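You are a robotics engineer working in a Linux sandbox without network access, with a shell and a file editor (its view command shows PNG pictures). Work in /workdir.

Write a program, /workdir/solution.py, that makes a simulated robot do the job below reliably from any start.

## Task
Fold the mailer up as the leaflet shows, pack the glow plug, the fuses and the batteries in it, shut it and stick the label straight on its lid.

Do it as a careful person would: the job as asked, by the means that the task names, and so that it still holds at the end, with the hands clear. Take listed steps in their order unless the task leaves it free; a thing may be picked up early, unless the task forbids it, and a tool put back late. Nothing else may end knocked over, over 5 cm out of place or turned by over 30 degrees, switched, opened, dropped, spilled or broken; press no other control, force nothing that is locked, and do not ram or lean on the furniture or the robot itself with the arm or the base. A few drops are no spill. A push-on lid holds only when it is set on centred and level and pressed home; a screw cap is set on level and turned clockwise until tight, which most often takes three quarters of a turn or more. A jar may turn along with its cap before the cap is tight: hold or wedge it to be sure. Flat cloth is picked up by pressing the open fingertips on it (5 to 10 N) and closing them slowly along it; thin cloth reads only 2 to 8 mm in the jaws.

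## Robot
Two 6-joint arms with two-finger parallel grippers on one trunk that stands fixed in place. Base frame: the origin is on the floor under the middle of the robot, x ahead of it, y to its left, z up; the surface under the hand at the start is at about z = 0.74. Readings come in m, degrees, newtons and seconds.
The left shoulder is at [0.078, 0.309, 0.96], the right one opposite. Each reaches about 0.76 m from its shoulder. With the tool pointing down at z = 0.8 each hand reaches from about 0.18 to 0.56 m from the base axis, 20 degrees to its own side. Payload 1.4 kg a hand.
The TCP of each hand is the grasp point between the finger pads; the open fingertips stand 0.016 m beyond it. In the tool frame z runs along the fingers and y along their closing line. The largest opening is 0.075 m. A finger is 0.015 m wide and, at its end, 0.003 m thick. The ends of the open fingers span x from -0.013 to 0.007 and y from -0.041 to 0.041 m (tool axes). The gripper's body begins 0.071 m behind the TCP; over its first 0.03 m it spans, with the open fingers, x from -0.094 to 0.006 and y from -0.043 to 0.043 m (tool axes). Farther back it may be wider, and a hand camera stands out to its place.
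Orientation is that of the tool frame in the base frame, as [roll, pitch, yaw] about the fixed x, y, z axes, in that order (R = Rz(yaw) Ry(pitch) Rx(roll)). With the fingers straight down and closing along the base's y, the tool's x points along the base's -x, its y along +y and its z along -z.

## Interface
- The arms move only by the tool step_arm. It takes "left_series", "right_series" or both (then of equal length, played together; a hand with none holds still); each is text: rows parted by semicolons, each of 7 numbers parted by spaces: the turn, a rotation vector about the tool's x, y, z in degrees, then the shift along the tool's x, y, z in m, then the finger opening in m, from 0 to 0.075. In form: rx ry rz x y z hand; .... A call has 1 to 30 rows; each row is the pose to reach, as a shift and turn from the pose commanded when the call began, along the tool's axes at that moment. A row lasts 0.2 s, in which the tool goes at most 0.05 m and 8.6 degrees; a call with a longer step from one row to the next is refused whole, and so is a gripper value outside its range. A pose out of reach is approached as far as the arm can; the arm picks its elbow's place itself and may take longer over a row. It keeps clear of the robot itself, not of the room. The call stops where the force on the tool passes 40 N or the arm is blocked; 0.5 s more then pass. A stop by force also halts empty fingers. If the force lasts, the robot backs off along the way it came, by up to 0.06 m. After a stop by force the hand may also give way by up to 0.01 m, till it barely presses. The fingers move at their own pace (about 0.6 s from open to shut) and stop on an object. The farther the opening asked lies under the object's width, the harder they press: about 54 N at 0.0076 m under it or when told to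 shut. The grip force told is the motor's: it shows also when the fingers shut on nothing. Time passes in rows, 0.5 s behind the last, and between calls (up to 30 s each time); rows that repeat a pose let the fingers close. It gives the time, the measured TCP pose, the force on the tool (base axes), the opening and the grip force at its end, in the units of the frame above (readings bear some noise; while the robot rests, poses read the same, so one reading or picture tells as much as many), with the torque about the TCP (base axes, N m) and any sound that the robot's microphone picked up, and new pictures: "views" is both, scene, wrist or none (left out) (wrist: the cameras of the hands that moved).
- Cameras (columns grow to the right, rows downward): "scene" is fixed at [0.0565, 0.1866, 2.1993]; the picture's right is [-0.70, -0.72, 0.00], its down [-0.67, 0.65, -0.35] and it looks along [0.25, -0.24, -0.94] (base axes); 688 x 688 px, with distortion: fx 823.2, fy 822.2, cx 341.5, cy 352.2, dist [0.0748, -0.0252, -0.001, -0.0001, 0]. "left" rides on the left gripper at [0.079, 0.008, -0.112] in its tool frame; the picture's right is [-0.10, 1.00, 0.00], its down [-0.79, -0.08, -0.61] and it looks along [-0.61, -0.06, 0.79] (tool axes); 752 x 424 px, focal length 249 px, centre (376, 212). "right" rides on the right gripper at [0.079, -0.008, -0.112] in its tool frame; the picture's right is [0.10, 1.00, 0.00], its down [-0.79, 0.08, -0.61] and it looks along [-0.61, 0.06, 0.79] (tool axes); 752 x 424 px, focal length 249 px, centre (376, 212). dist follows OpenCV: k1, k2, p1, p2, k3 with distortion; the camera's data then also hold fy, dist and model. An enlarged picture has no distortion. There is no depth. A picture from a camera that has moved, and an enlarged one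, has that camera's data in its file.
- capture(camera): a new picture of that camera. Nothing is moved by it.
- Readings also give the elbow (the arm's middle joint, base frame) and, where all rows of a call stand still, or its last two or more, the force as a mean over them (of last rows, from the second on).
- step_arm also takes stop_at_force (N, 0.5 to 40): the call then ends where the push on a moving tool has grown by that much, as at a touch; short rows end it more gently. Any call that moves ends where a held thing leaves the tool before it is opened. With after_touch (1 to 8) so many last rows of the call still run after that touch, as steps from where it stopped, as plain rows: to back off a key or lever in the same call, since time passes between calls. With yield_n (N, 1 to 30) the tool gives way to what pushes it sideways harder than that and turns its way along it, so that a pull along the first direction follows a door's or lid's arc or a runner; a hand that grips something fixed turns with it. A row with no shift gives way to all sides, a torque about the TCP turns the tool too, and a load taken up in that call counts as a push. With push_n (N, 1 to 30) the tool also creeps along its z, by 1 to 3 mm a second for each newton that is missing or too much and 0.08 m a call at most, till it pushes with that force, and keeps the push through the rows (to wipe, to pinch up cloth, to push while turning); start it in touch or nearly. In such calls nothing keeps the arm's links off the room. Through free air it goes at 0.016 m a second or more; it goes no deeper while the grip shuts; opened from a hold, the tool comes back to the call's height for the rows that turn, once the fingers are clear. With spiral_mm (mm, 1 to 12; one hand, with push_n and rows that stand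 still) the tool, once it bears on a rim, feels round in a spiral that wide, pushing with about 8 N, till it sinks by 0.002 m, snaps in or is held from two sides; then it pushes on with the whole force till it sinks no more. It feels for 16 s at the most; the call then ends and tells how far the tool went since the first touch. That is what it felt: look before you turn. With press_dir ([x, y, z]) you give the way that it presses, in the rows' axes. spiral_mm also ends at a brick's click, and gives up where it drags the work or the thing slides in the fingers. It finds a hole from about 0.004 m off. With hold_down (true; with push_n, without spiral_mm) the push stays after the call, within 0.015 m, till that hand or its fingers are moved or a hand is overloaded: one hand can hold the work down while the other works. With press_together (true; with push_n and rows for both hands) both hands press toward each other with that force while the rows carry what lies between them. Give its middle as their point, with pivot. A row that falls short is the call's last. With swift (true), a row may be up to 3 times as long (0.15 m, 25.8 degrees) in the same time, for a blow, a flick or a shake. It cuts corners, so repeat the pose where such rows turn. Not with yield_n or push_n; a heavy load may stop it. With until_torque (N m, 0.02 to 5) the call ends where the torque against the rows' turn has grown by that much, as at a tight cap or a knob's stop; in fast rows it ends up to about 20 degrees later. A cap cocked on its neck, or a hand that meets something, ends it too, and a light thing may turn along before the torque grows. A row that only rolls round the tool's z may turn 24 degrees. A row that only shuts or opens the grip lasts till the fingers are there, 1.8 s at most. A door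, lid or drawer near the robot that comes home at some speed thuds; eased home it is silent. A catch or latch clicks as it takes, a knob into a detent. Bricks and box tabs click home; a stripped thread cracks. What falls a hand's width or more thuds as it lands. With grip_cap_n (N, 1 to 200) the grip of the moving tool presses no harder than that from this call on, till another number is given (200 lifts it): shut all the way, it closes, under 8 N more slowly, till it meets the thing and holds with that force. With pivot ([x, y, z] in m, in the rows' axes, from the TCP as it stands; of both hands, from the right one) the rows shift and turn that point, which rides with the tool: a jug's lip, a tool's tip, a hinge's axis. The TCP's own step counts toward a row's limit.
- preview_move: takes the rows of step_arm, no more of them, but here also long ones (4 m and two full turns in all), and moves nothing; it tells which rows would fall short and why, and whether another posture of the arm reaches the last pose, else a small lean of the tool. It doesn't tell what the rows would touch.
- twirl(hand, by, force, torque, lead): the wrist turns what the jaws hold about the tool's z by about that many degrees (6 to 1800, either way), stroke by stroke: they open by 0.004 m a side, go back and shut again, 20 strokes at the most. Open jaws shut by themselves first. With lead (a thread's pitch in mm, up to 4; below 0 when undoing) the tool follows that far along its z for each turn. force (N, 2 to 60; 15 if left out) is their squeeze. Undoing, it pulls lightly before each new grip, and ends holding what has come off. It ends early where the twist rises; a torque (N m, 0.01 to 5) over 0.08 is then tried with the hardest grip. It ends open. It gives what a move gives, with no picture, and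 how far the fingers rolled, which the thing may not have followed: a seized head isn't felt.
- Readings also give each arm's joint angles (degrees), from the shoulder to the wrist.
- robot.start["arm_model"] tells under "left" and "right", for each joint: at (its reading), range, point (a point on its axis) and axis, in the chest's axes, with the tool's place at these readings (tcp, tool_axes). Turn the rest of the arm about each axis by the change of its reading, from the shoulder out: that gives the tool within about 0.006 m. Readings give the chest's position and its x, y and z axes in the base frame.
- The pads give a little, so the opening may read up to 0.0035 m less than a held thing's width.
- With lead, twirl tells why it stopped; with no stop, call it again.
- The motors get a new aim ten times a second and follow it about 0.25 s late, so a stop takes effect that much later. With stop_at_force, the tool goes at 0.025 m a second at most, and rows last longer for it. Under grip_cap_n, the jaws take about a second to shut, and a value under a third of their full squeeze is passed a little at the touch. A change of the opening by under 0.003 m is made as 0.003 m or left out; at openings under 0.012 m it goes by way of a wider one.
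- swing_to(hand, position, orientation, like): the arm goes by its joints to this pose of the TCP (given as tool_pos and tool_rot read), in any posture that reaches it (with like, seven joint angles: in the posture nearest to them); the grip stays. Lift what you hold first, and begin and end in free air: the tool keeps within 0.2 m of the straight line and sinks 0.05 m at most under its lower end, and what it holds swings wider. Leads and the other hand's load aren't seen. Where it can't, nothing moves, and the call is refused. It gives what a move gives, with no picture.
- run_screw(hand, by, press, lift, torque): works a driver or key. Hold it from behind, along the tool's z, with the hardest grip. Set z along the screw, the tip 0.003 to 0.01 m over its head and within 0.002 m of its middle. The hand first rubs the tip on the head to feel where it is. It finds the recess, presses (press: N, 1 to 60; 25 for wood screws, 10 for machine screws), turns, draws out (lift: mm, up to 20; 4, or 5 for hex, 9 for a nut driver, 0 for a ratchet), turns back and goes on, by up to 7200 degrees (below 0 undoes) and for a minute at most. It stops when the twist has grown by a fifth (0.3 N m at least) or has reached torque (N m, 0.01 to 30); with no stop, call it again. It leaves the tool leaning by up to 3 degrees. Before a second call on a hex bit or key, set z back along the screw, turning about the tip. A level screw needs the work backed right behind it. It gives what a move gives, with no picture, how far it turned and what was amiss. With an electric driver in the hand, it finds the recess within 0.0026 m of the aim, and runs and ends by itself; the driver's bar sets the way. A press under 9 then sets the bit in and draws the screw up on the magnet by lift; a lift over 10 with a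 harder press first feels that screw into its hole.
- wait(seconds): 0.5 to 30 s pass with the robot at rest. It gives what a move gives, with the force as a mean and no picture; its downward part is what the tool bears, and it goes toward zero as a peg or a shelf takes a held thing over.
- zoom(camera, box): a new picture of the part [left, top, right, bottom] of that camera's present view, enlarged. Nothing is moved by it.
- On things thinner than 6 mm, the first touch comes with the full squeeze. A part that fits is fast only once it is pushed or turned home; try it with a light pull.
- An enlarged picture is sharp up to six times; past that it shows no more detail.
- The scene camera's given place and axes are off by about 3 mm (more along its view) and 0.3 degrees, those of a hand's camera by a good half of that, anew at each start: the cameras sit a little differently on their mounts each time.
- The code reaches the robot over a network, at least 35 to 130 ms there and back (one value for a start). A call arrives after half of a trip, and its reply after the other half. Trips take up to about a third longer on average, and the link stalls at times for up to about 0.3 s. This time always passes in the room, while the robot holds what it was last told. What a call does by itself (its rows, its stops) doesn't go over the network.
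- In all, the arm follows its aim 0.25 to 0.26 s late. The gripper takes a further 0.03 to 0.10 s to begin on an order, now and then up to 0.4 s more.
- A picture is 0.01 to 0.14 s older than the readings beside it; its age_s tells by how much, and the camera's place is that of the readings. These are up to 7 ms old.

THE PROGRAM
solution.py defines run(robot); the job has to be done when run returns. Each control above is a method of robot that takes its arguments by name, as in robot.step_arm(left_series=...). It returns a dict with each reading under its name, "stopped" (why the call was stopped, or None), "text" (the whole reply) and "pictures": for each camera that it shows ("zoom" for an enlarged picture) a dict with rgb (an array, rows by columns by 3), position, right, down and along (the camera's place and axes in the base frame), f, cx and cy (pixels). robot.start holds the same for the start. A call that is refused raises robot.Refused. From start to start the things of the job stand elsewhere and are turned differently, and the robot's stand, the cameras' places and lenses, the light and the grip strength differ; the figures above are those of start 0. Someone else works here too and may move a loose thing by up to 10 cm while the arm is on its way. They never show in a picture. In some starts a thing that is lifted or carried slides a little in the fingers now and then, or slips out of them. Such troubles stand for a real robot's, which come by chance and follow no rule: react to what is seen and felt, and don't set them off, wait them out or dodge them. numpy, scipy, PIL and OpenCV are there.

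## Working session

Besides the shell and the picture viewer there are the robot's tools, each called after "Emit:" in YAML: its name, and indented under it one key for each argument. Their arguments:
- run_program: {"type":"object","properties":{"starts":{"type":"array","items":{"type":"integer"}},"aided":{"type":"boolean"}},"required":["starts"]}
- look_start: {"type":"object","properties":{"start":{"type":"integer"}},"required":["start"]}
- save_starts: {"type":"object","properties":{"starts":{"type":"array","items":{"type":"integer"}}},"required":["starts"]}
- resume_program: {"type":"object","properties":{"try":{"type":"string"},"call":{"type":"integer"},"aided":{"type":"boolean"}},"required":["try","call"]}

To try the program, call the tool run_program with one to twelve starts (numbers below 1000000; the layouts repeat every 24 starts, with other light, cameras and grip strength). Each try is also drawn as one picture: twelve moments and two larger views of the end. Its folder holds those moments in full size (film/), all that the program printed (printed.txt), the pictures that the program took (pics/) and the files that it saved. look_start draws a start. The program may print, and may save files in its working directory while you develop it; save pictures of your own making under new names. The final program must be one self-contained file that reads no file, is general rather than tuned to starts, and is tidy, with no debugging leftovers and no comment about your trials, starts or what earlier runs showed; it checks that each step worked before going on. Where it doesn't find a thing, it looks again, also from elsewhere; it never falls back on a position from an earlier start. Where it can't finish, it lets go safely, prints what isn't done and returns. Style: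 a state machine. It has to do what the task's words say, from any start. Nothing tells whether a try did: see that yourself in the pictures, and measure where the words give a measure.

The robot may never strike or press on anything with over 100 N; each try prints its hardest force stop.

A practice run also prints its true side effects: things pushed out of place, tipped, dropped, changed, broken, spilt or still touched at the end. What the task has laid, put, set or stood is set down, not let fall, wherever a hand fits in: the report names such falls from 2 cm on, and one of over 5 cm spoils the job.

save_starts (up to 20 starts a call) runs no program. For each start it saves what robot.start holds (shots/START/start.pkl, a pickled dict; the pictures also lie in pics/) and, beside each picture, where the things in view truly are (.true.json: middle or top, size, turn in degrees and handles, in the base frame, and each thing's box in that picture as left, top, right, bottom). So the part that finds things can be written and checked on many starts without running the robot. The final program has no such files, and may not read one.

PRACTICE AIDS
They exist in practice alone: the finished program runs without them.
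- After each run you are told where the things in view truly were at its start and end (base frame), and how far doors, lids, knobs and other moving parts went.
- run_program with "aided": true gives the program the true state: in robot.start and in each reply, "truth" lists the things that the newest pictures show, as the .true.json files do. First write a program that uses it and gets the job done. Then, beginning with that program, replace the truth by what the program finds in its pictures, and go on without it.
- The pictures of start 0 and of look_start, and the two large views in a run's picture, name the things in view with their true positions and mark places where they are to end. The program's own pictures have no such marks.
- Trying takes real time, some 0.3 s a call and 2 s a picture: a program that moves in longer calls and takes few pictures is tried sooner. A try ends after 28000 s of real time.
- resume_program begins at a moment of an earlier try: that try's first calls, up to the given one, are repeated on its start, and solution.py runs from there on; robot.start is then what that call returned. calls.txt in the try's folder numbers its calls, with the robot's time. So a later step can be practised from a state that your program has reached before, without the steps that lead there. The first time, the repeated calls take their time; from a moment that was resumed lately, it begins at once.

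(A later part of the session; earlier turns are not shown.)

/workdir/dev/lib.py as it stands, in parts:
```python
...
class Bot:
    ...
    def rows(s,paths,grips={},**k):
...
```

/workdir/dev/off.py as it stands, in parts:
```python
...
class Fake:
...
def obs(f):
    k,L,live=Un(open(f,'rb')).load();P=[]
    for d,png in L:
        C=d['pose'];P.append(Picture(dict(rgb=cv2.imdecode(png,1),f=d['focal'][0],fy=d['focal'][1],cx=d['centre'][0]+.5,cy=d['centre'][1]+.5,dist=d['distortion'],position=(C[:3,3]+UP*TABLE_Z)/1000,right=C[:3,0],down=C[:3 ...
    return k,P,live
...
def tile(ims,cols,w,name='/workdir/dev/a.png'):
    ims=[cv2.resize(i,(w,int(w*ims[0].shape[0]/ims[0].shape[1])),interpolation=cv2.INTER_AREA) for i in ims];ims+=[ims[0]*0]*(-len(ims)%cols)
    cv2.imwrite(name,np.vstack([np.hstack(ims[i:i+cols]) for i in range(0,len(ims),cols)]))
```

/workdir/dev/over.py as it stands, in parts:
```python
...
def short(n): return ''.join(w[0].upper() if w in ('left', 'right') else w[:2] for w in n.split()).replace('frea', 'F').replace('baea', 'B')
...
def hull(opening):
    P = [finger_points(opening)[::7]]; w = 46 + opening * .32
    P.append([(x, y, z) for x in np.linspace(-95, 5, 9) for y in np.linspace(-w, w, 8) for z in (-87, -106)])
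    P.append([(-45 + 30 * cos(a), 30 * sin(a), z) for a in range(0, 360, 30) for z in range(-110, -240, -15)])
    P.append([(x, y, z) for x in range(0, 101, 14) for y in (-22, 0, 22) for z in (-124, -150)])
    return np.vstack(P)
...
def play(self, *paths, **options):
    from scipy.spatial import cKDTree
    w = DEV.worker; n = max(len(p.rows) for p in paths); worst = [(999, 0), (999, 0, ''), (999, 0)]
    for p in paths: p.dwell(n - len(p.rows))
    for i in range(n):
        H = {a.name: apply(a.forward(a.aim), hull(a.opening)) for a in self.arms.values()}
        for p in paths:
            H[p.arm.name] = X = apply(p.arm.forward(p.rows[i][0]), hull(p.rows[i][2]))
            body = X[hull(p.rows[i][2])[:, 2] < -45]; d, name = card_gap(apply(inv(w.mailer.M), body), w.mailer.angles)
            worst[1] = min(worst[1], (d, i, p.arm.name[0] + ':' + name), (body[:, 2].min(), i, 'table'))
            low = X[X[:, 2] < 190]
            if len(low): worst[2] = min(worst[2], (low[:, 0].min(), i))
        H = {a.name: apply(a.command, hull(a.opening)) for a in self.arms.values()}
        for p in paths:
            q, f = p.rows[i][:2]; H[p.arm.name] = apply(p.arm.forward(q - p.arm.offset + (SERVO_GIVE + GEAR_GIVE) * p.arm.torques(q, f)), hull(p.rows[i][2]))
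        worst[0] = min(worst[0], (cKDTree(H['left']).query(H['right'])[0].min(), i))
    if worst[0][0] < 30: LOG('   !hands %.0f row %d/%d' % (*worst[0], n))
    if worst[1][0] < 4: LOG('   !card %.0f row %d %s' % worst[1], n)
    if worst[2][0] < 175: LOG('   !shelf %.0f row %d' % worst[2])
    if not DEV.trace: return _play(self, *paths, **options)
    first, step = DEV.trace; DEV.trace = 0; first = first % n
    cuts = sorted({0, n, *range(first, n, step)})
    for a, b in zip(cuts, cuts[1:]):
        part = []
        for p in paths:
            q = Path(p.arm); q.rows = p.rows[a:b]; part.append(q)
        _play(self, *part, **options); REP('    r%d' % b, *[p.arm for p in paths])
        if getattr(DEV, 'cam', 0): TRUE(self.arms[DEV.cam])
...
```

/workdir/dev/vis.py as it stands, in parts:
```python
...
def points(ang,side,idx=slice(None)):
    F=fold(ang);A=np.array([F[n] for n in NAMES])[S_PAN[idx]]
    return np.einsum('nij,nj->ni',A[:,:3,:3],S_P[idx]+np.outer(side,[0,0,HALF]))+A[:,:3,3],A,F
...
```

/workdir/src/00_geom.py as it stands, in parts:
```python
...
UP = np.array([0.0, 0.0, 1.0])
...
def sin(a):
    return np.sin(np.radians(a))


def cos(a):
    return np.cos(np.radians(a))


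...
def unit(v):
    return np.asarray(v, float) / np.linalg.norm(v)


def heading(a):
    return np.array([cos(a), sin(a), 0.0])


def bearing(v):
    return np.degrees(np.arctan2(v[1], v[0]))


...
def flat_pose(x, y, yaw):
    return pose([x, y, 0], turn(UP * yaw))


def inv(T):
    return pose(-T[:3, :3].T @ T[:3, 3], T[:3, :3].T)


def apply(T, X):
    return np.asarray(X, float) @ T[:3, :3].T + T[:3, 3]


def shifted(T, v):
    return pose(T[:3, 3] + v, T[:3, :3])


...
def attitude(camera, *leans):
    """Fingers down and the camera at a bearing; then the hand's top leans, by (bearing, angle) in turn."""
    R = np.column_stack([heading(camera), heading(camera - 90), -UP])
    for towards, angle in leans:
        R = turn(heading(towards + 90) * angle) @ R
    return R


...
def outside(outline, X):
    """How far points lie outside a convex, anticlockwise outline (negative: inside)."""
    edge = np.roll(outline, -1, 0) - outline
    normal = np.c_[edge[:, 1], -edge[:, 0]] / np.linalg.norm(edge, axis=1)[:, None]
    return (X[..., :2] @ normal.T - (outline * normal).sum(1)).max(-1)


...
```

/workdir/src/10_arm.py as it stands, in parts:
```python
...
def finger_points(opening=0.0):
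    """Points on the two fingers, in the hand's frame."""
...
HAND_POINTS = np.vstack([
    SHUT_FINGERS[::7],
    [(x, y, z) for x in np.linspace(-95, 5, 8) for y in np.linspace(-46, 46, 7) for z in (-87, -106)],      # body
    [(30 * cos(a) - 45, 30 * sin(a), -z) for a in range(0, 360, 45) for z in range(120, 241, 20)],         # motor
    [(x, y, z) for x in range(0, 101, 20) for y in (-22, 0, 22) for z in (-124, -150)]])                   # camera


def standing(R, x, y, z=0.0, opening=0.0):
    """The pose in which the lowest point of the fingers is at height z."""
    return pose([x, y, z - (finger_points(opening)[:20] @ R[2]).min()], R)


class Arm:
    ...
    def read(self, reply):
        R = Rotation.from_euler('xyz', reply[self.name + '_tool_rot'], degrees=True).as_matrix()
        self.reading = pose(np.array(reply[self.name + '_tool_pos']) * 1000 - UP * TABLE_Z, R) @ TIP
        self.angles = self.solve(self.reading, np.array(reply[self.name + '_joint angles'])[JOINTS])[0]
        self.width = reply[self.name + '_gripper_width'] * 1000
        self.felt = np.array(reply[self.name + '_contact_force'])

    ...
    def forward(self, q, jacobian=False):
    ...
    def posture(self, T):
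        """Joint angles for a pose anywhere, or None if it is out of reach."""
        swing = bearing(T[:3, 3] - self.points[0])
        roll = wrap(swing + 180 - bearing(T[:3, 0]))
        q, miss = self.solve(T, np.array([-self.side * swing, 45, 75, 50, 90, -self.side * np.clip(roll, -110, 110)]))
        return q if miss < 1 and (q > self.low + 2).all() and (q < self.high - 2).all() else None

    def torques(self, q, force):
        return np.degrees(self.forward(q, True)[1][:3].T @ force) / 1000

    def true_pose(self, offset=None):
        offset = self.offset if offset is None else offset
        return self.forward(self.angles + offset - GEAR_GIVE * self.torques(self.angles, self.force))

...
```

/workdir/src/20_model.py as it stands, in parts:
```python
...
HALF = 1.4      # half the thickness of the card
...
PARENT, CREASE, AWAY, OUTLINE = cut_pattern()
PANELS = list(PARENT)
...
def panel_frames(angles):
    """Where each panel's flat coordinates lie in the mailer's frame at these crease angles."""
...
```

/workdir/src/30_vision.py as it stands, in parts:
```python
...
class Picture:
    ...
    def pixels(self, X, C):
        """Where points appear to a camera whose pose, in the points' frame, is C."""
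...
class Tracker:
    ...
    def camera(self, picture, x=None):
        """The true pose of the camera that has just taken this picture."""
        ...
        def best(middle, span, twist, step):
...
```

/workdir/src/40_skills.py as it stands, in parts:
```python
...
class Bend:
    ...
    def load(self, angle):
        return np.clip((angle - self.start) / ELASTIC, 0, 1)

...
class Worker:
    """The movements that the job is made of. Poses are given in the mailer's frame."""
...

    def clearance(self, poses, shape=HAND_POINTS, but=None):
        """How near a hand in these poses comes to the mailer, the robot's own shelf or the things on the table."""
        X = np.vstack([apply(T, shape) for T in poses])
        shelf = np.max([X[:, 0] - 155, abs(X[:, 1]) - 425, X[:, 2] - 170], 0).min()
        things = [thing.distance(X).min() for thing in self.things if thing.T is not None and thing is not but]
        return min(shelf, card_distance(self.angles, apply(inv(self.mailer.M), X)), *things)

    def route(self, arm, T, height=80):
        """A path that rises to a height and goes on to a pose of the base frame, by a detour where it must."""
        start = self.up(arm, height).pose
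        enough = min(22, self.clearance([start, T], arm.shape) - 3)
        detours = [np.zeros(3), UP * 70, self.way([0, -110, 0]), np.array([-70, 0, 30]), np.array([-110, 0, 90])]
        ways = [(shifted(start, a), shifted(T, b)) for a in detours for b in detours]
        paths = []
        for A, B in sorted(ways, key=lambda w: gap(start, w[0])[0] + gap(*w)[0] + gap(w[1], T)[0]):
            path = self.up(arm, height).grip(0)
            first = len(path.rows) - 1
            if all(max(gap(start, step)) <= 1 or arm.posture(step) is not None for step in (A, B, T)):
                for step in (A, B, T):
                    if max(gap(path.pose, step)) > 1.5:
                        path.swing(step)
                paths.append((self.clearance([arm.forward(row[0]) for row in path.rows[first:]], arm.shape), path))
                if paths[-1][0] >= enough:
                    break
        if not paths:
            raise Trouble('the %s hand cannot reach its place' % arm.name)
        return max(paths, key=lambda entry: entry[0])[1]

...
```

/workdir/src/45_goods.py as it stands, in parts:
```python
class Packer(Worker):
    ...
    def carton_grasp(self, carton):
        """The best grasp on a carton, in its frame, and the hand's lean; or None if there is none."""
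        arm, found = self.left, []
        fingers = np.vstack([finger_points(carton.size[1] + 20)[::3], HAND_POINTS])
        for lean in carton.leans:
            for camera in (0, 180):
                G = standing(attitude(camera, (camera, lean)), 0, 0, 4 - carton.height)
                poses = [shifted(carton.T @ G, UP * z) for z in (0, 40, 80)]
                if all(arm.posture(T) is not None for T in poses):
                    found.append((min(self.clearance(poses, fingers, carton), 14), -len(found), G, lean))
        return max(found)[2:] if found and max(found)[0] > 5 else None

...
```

View /workdir/runs/049_start44/film.png

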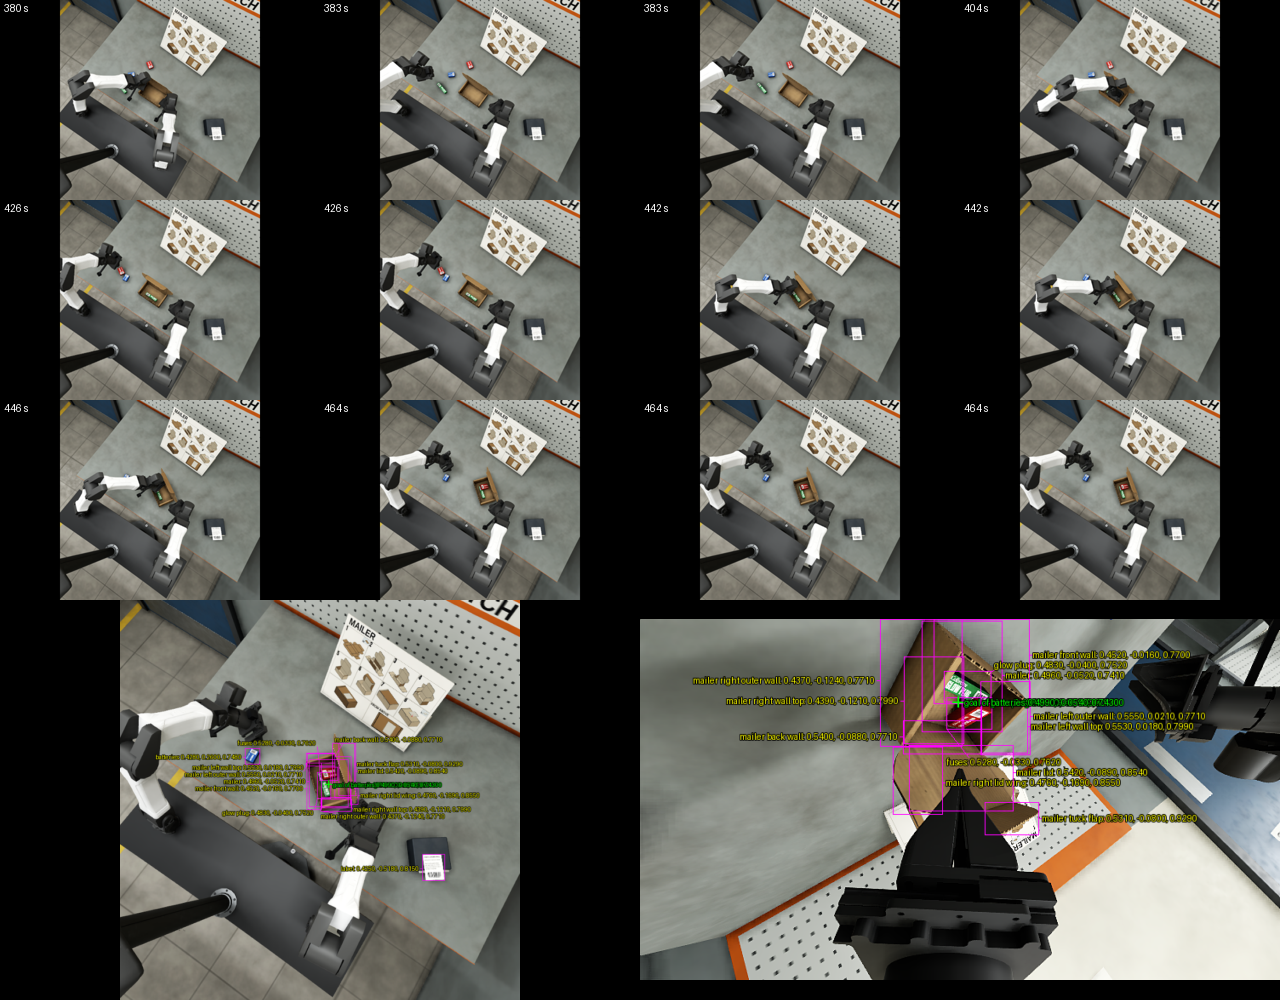

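```bash
cd /workdir; ls runs/049_start44/film runs/049_start44/pics | head -70; python3 - <<'E'
import pickle,numpy as np
s=pickle.load(open('shots/20/start.pkl','rb'))
m=s['arm_model']['left']
A=np.array(m['tool_axes']);t=np.array(m['tcp'])
np.set_printoptions(precision=1,suppress=True)
for p,a,r,at in zip(m['point'],m['axis'],m['range'],m['at']): print((A@(np.array(p)-t))*1000,A@np.array(a),r,at)
E
```

```text
runs/049_start44/film:
00_380s.png
01_383s.png
02_383s.png
03_404s.png
04_426s.png
05_426s.png
06_442s.png
07_442s.png
08_446s.png
09_464s.png
10_464s.png
11_464s.png

runs/049_start44/pics:
295_right.json
295_right.png
297_scene.json
297_scene.png
299_left.json
299_left.png
308_left.json
308_left.png
309_right.json
309_right.png
320_left.json
320_left.png
321_right.json
321_right.png
322_left.json
322_left.png
324_left.json
324_left.png
329_left.json
329_left.png
332_left.json
332_left.png
338_left.json
338_left.png
339_right.json
339_right.png
340_scene.json
340_scene.png
342_left.json
342_left.png
343_right.json
343_right.png
344_scene.json
344_scene.png
346_left.json
346_left.png
347_right.json
347_right.png
356_left.json
356_left.png
357_right.json
357_right.png
358_left.json
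358_left.png
360_left.json
360_left.png
362_scene.json
362_scene.png
[307.8  82.6  54.4] [ 0. -0.  1.] [-148.0, 173.0] 13.87
[288.   78.2  13.6] [-0.2  1.   0. ] [-88.0, 118.0] 19.26
[288.   78.2  13.6] [0. 0. 0.] [0.0, 0.0] 0.0
[ 200.9   59.9 -234.9] [-0.2  1.   0. ] [2.0, 175.0] 82.85
[ -44.2    0.8 -240.3] [-0.2  1.   0. ] [-88.0, 88.0] 77.46
[ -82.4   -9.3 -166.3] [-1.  -0.2 -0. ] [2.0, 178.0] 90.61
[ -44.    0. -131.] [ 0. -0. -1.] [-118.0, 118.0] 13.58
```

```bash
cd /workdir; python3 - <<'E'
from PIL import Image
ims=[Image.open('runs/049_start44/'+p).convert('RGB') for p in ('pics/309_right.png','pics/339_right.png','pics/308_left.png','pics/320_left.png')]
W=Image.new('RGB',(1504,848))
for i,m in enumerate(ims): W.paste(m,((i%2)*752,(i//2)*424))
W.save('dev/a.png')
a=Image.open('runs/049_start44/film/03_404s.png');print(a.size)
E
```

```text
(640, 400)
```

View /workdir/dev/a.png

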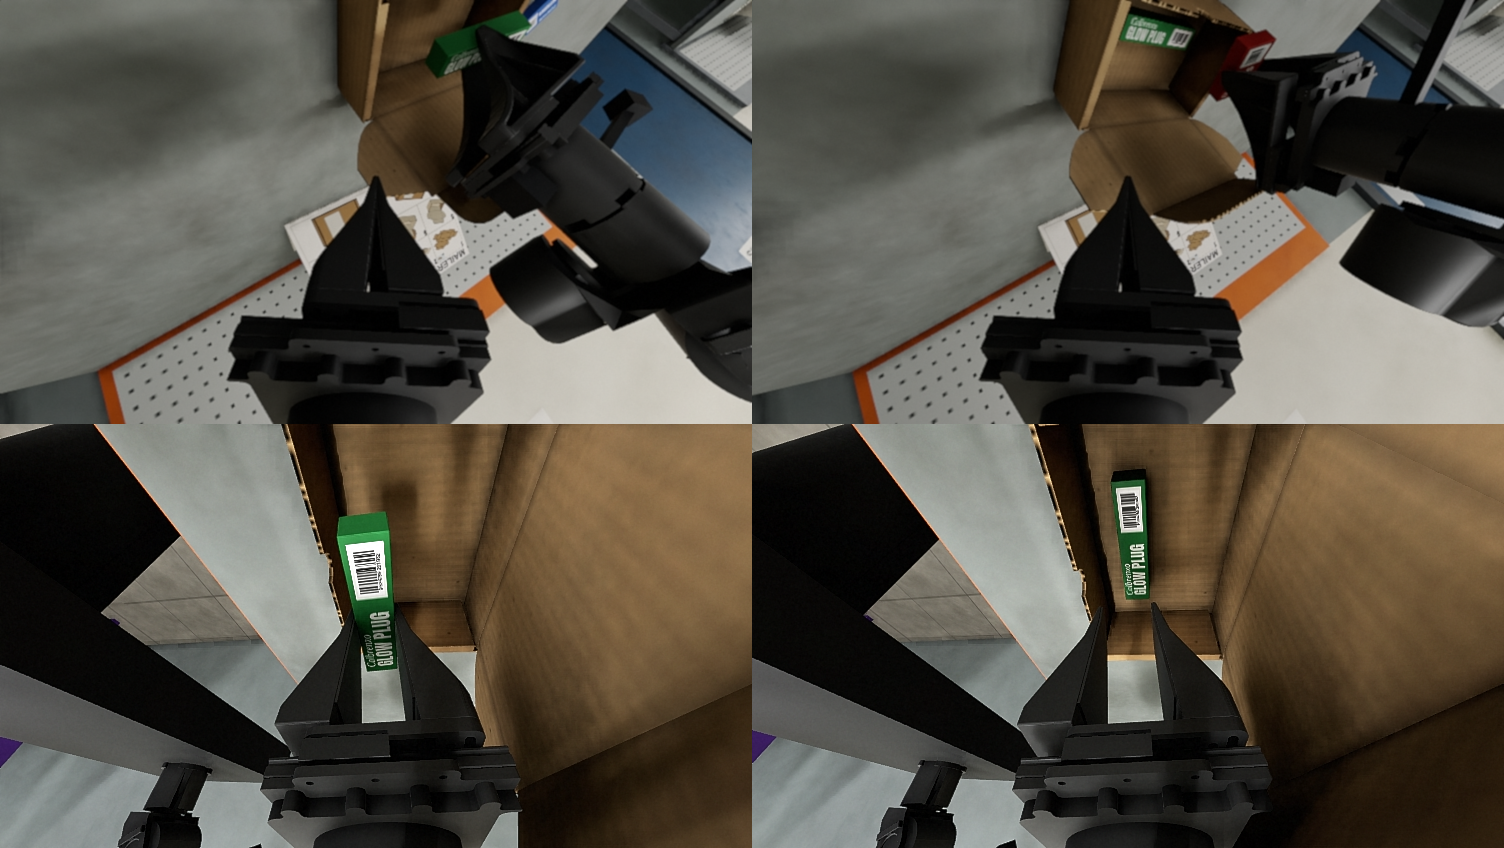

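```bash
cd /workdir; cat dev/off.py; cat dev/dryr.py; ls runs/049_start44/obs runs/049_start44/*.pkl; cat dev/mk.py
```

```text
import glob,json,pickle,time,sys
for f in sorted(glob.glob('/workdir/src/*.py')): exec(compile(open(f).read(),f,'exec'))
np.set_printoptions(precision=1,suppress=True,linewidth=200)
class Fake:
    def __init__(s,n): s.start=pickle.load(open('/workdir/shots/%d/start.pkl'%n,'rb'))
def truth(n):
    d={}
    for f in glob.glob('/workdir/shots/%d/pics/*.true.json'%n):
        for t in json.load(open(f))['things']: d[t['name']]=t
    return d
import io
class Un(pickle.Unpickler):
    def persistent_load(s,p): return globals().get(p[1],Worker) if p[0]=='c' else None
def obs(f):
    k,L,live=Un(open(f,'rb')).load();P=[]
    for d,png in L:
        C=d['pose'];P.append(Picture(dict(rgb=cv2.imdecode(png,1),f=d['focal'][0],fy=d['focal'][1],cx=d['centre'][0]+.5,cy=d['centre'][1]+.5,dist=d['distortion'],position=(C[:3,3]+UP*TABLE_Z)/1000,right=C[:3,0],down=C[:3,1],along=C[:3,2]),d['camera']))
    return k,P,live
_o=open('/workdir/dev/over.py').read()
for _a,_b in (('def drawfit','Tracker.observe = observe'),('def hull','def REP'),('def short','def true_angles')): exec(_o[_o.index(_a):_o.index(_b)])
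def tile(ims,cols,w,name='/workdir/dev/a.png'):
    ims=[cv2.resize(i,(w,int(w*ims[0].shape[0]/ims[0].shape[1])),interpolation=cv2.INTER_AREA) for i in ims];ims+=[ims[0]*0]*(-len(ims)%cols)
    cv2.imwrite(name,np.vstack([np.hstack(ims[i:i+cols]) for i in range(0,len(ims),cols)]))
# kinematic dry run from an embedded saved state: dryr.py START TIME
import sys
s=open('/workdir/dev/dry.py').read().replace("for n in map(int,sys.argv[1:]):","for n in [int(sys.argv[1])]:").replace("s.now['stopped']=None","s.now['stopped']=None;s.start=dict(s.start,t=float(sys.argv[2]));s.now['t']=s.start['t'];s.start.pop('arm_model')")
exec(s)
runs/049_start44/state_44_4105_packedg.pkl
runs/049_start44/state_44_4576_packedf.pkl

runs/049_start44/obs:
042.pkl
043.pkl
044.pkl
045.pkl
046.pkl
047.pkl
048.pkl
049.pkl
050.pkl
051.pkl
# usage: mk.py exp.py [run:statename ...]   builds solution.py from src + overlay + exp, embedding saved states
import sys,glob,zlib,base64,os
s=''.join(open(f).read() for f in sorted(glob.glob('/workdir/src/*.py')))
if len(sys.argv)>1:
    s+=open('/workdir/dev/over.py').read()+open('/workdir/dev/'+sys.argv[1]).read()
    for a in sys.argv[2:]:
        r,n=a.split(':')
        for f in sorted(glob.glob('/workdir/runs/%s_*/state_*_%s.pkl'%(r.zfill(3),n))):
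            _,st,t,_=os.path.basename(f).split('_',3);d=os.path.dirname(f)
            s+='STATES[(%s,%s)]=%r\n'%(st,t,base64.b64encode(zlib.compress(open(f,'rb').read())))
            print(os.path.basename(d),os.path.basename(f),[l.strip() for l in open(d+'/log.txt') if 'SAVED '+n+' ' in l and abs(float(l.split()[0])*10-int(t))<1])
open('/workdir/solution.py','w').write(s);compile(s,'solution.py','exec')
```

```bash
cd /workdir; cat > dev/t25.py <<'E'
exec(open('/workdir/dev/off.py').read())
ims=[]
for n in ('042','044','048','050'):
    k,P,live=obs('/workdir/runs/049_start44/obs/%s.pkl'%n);p=P[1];C=k.camera(p);a=k.rig.arms['left'];T=a.true_pose()
    I=p.rgb[...,::-1].copy();I=cv2.resize((255*(I/255)**.6).astype(np.uint8),None,fx=2,fy=2)
    wr=apply(T,[-45,0,-182]);nn=heading(bearing(wr-a.points[0])+90);ax=unit(np.cross(T[:3,2],nn));u=np.cross(ax,nn)
    for d,c in ((40,(0,255,0)),(88,(0,0,255))):
        for t in range(0,360,10):
            U=p.pixels(wr+ax*d+30*(cos(t)*nn+sin(t)*u),C)*2;cv2.circle(I,tuple(U.astype(int).tolist()),2,c,-1)
    for U in p.pixels(apply(T,HAND_POINTS),C)*2: cv2.circle(I,tuple(U.astype(int).tolist()),2,(255,255,0),-1)
    ims.append(I[:,500:])
tile(ims,2,750)
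E
python3 dev/t25.py
```

```text
(no output)
```

View /workdir/dev/a.png

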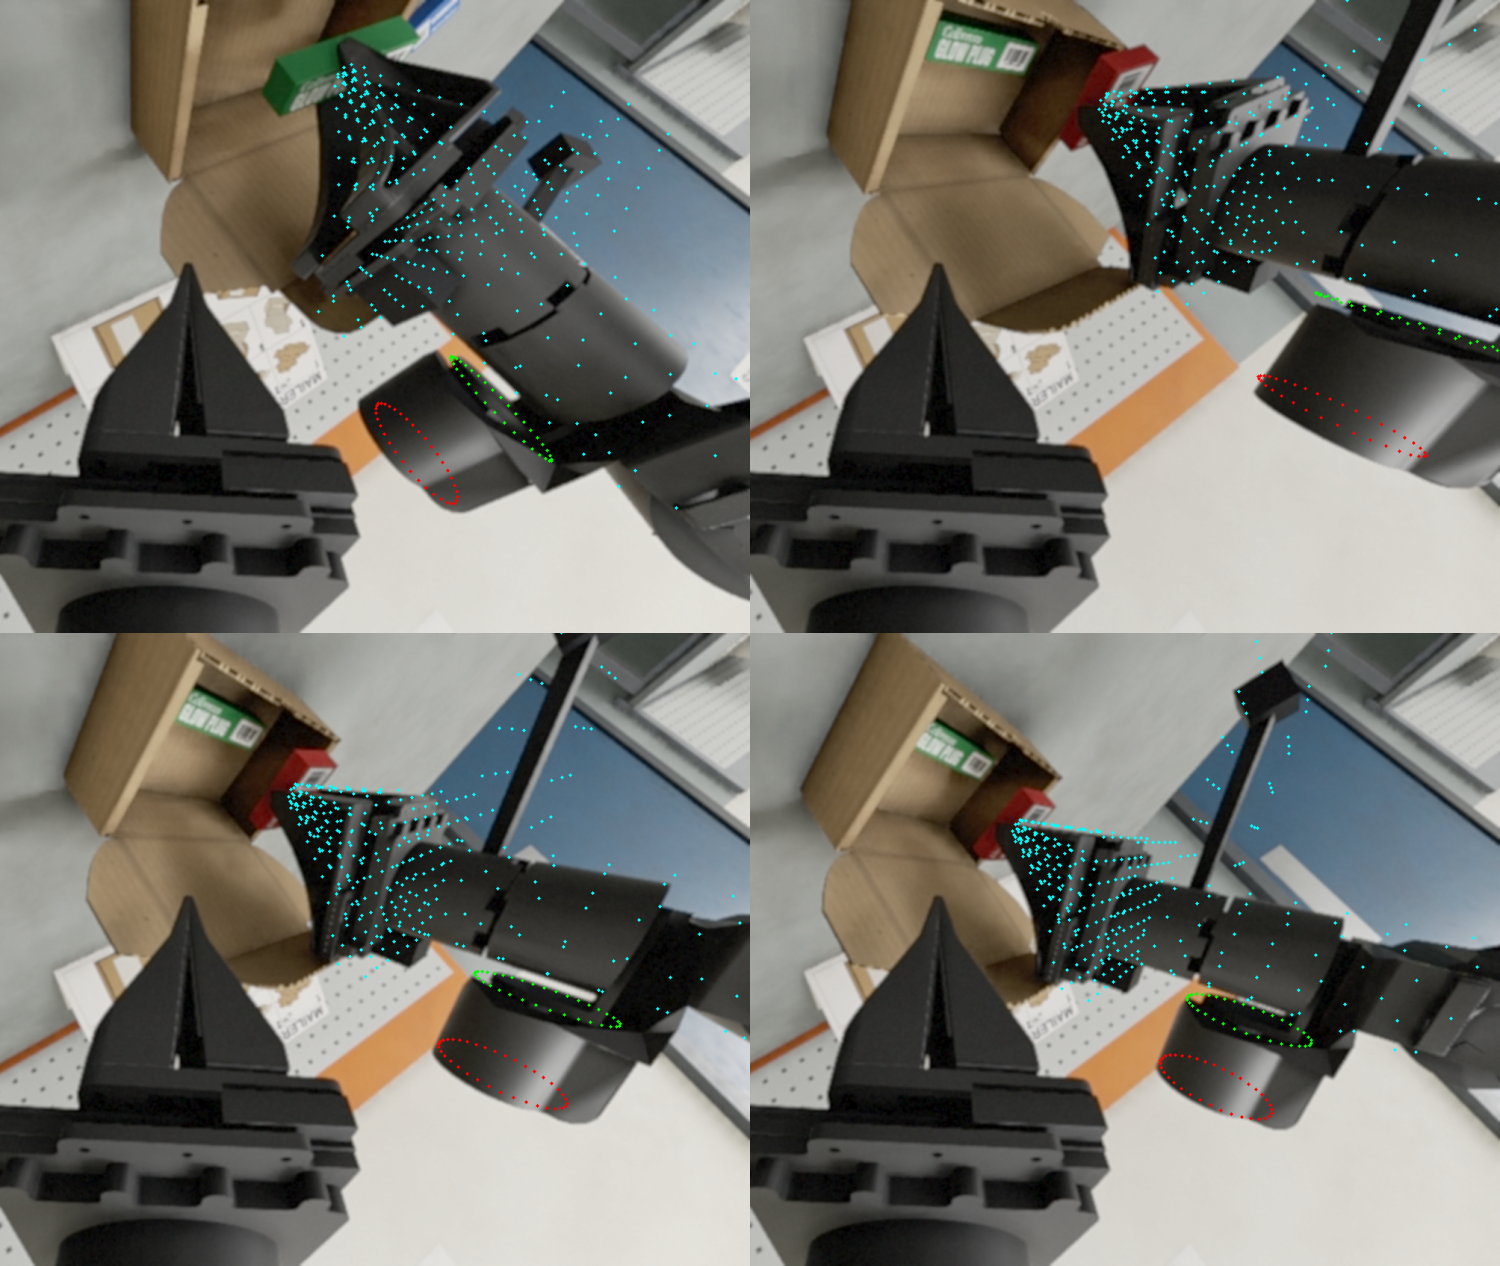

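```bash
cd /workdir
python3 - <<'E'
import re
p='/workdir/src/10_arm.py';s=open(p).read()
s=s.replace('''for z in (-124, -150)]])                   # camera
''','''for z in (-124, -150)]])                   # camera
WRIST = np.array([-45, 0, -185])
WRIST_POINTS = np.array([(x, 32 * cos(a), 32 * sin(a)) for a in range(0, 360, 30) for x in (40, 56, 72, 88)])
''')
s=s.replace('''    def torques(self, q, force):''','''    def body(self, T, shape=None):
        """Points on the hand in a pose, and on the motor that stands out from its wrist, away from the shoulder."""
        wrist = apply(T, WRIST)
        across = heading(bearing(wrist - self.points[0]) + 90)
        out = unit(np.cross(T[:3, 2], across))
        motor = wrist + WRIST_POINTS @ [out, across, np.cross(out, across)]
        return np.vstack([apply(T, self.shape if shape is None else shape), motor])

    def torques(self, q, force):''')
open(p,'w').write(s)
p='/workdir/src/40_skills.py';s=open(p).read()
s=s.replace('def clearance(self, poses, shape=HAND_POINTS, but=None):','def clearance(self, arm, poses, shape=None, but=None):').replace('X = np.vstack([apply(T, shape) for T in poses])','X = np.vstack([arm.body(T, shape) for T in poses])')
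s=s.replace('self.clearance([start, T], arm.shape)','self.clearance(arm, [start, T])').replace('self.clearance([arm.forward(row[0]) for row in path.rows[first:]], arm.shape)','self.clearance(arm, [arm.forward(row[0]) for row in path.rows[first:]])')
open(p,'w').write(s)
p='/workdir/src/45_goods.py';s=open(p).read()
s=s.replace('self.clearance(poses,','self.clearance(arm, poses,')
open(p,'w').write(s)
p='/workdir/dev/over.py';s=open(p).read()
s=s.replace("X = apply(p.arm.forward(p.rows[i][0]), hull(p.rows[i][2]))","X = p.arm.body(p.arm.forward(p.rows[i][0]), hull(p.rows[i][2]))").replace("body = X[hull(p.rows[i][2])[:, 2] < -45]","body = X[np.r_[hull(p.rows[i][2])[:, 2] < -45, [True] * len(WRIST_POINTS)]]")
s=s.replace("{a.name: apply(a.command, hull(a.opening)) for","{a.name: a.body(a.command, hull(a.opening)) for").replace("H[p.arm.name] = apply(p.arm.forward(q - p.arm.offset","H[p.arm.name] = p.arm.body(p.arm.forward(q - p.arm.offset")
open(p,'w').write(s)
E
cat > dev/t26.py <<'E'
exec(open('/workdir/dev/off.py').read())
w=Worker(Fake(20));a=w.left
A={n:0. for n in PANELS[1:]};A.update({n:90. for n in A if 'wing' not in n});A.update(lid=0,flap=15,back=89,front=89)
def ev(M,x,y,cam,lean,roll,op,z0=6):
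    T=standing(attitude(cam,(cam,lean),(90,roll)),x,y,z0,op);best={}
    H=np.vstack([hull(op),finger_points(op)]);H=H[H[:,2]<-12]
    for z in range(0,81,8):
        P=M@shifted(T,UP*z)
        if a.posture(P) is None: return None
        X=apply(inv(M),a.body(P,H))
        for n,F in panel_frames(A).items():
            if n=='base' or 'ear' in n: continue
            Y=apply(inv(F),X);d=np.hypot(np.maximum(outside(OUTLINE[n],Y),0),Y[:,2]).min()-HALF
            if d<25: best[n]=min(best.get(n,99),d)
    return best
def show(*k):
    b=ev(*k);print(k[1:],None if b is None else ' '.join('%s=%.0f'%(short(n),v) for n,v in sorted(b.items(),key=lambda e:e[1])[:3]))
if __name__=='__main__':
  for M in (flat_pose(425,0,-90),flat_pose(400,-30,-75)):
    for lean in (0,12,25,35):
        for y,roll in ((-20,0),(-14,-6),(-8,-12)): show(M,0,y,180,lean,roll,28)
    for lean in (25,30,35,40):
        for y in (12,18): show(M,-30,y,-90,lean,0,46);show(M,30,y,-90,lean,0,42)
E
python3 dev/t26.py
```

```text
(0, -20, 180, 0, 0, 28) fl=-1 fr=5 li=5
(0, -14, 180, 0, -6, 28) fr=4 fl=7 Rin=8
(0, -8, 180, 0, -12, 28) fr=3 Rin=5 Rto=5
(0, -20, 180, 12, 0, 28) fl=-1 fr=4 li=12
(0, -14, 180, 12, -6, 28) fl=-1 fr=4 li=25
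(0, -8, 180, 12, -12, 28) fr=3 fl=10
(0, -20, 180, 25, 0, 28) fl=-1 fr=3 li=19
(0, -14, 180, 25, -6, 28) fl=-0 fr=2 li=24
(0, -8, 180, 25, -12, 28) fr=2 fl=8
(0, -20, 180, 35, 0, 28) fl=-1 fr=1 li=18
(0, -14, 180, 35, -6, 28) fl=-1 fr=0 li=23
(0, -8, 180, 35, -12, 28) fr=1 fl=6
(-30, 12, -90, 25, 0, 46) fl=-1 li=-1 Lwi=1
(30, 12, -90, 25, 0, 42) fl=-1 li=-1 Rwi=1
(-30, 18, -90, 25, 0, 46) li=-1 Lwi=-1 fl=-1
(30, 18, -90, 25, 0, 42) li=-1 Rwi=-1 fl=-1
(-30, 12, -90, 30, 0, 46) li=-1 fl=-1 Lwi=4
(30, 12, -90, 30, 0, 42) li=-1 fl=-1 Rwi=6
(-30, 18, -90, 30, 0, 46) li=-1 fl=-1 Lwi=1
(30, 18, -90, 30, 0, 42) li=-1 fl=-1 Rwi=1
(-30, 12, -90, 35, 0, 46) fl=1 li=8 Lwi=10
(30, 12, -90, 35, 0, 42) fl=1 li=8 Rwi=11
(-30, 18, -90, 35, 0, 46) fl=-1 li=2 Lwi=5
(30, 18, -90, 35, 0, 42) fl=-1 li=2 Rwi=7
(-30, 12, -90, 40, 0, 46) Lin=9 Lto=9 fl=9
(30, 12, -90, 40, 0, 42) fl=9 Rin=11 Rto=11
(-30, 18, -90, 40, 0, 46) fl=4 Lin=9 Lto=9
(30, 18, -90, 40, 0, 42) fl=4 Rin=11 Rto=11
(0, -20, 180, 0, 0, 28) fr=5 Rin=10 Rto=10
(0, -14, 180, 0, -6, 28) fr=4 Rin=8 Rto=8
(0, -8, 180, 0, -12, 28) fr=3 Rin=5 Rto=5
(0, -20, 180, 12, 0, 28) fl=-1 fr=4 li=22
(0, -14, 180, 12, -6, 28) fr=4 fl=13
(0, -8, 180, 12, -12, 28) fr=3 fl=24
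(0, -20, 180, 25, 0, 28) fl=-1 fr=3 li=22
(0, -14, 180, 25, -6, 28) fr=2 fl=12 li=24
(0, -8, 180, 25, -12, 28) fr=2 fl=24
(0, -20, 180, 35, 0, 28) fl=1 fr=1 li=22
(0, -14, 180, 35, -6, 28) fr=0 fl=11 li=23
(0, -8, 180, 35, -12, 28) fr=1 fl=24
(-30, 12, -90, 25, 0, 46) fl=-1 li=-1 Lwi=1
(30, 12, -90, 25, 0, 42) fl=-1 li=-1 Rwi=1
(-30, 18, -90, 25, 0, 46) li=-1 Lwi=-1 fl=-1
(30, 18, -90, 25, 0, 42) li=-1 Rwi=-1 fl=-1
(-30, 12, -90, 30, 0, 46) li=-1 fl=-1 Lwi=4
(30, 12, -90, 30, 0, 42) li=-1 fl=-1 Rwi=6
(-30, 18, -90, 30, 0, 46) li=-1 fl=-1 Lwi=1
(30, 18, -90, 30, 0, 42) li=-1 fl=-1 Rwi=1
(-30, 12, -90, 35, 0, 46) fl=1 li=8 Lwi=10
(30, 12, -90, 35, 0, 42) fl=1 li=8 Rwi=11
(-30, 18, -90, 35, 0, 46) fl=-1 li=2 Lwi=5
(30, 18, -90, 35, 0, 42) fl=-1 li=2 Rwi=7
(-30, 12, -90, 40, 0, 46) Lin=9 Lto=9 fl=9
(30, 12, -90, 40, 0, 42) fl=9 Rin=11 Rto=11
(-30, 18, -90, 40, 0, 46) fl=4 Lin=9 Lto=9
(30, 18, -90, 40, 0, 42) fl=4 Rin=11 Rto=11
```

```bash
cd /workdir; grep -ho "li=-[0-9]*" runs/*/log.txt | sort | uniq -c; grep -ho "[A-Za-z]*=-[12-9][0-9]" runs/*/log.txt | sort | uniq -c | sort -k1 -n | tail -20
```

```text
      4 li=-0
      2 li=-1
      1 li=-10
      5 li=-2
      1 li=-3
      2 li=-4
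      3 li=-8
      1 li=-9
      1 Rfrea=-17
      1 Rfrea=-18
      1 Rfrea=-19
      1 Rfrea=-20
      1 Rfrea=-24
      1 Rfrea=-25
      1 Rfrea=-27
      1 Rfrea=-28
      1 Rfrea=-32
      1 Rfrea=-40
      1 Rfrea=-55
      1 Rfrea=-65
      1 Rfrea=-68
      1 Rfrea=-74
      1 Rfrea=-78
      1 li=-10
      3 Lfrea=-37
      3 Lfrea=-39
      3 Rfrea=-37
      3 Rfrea=-39
```

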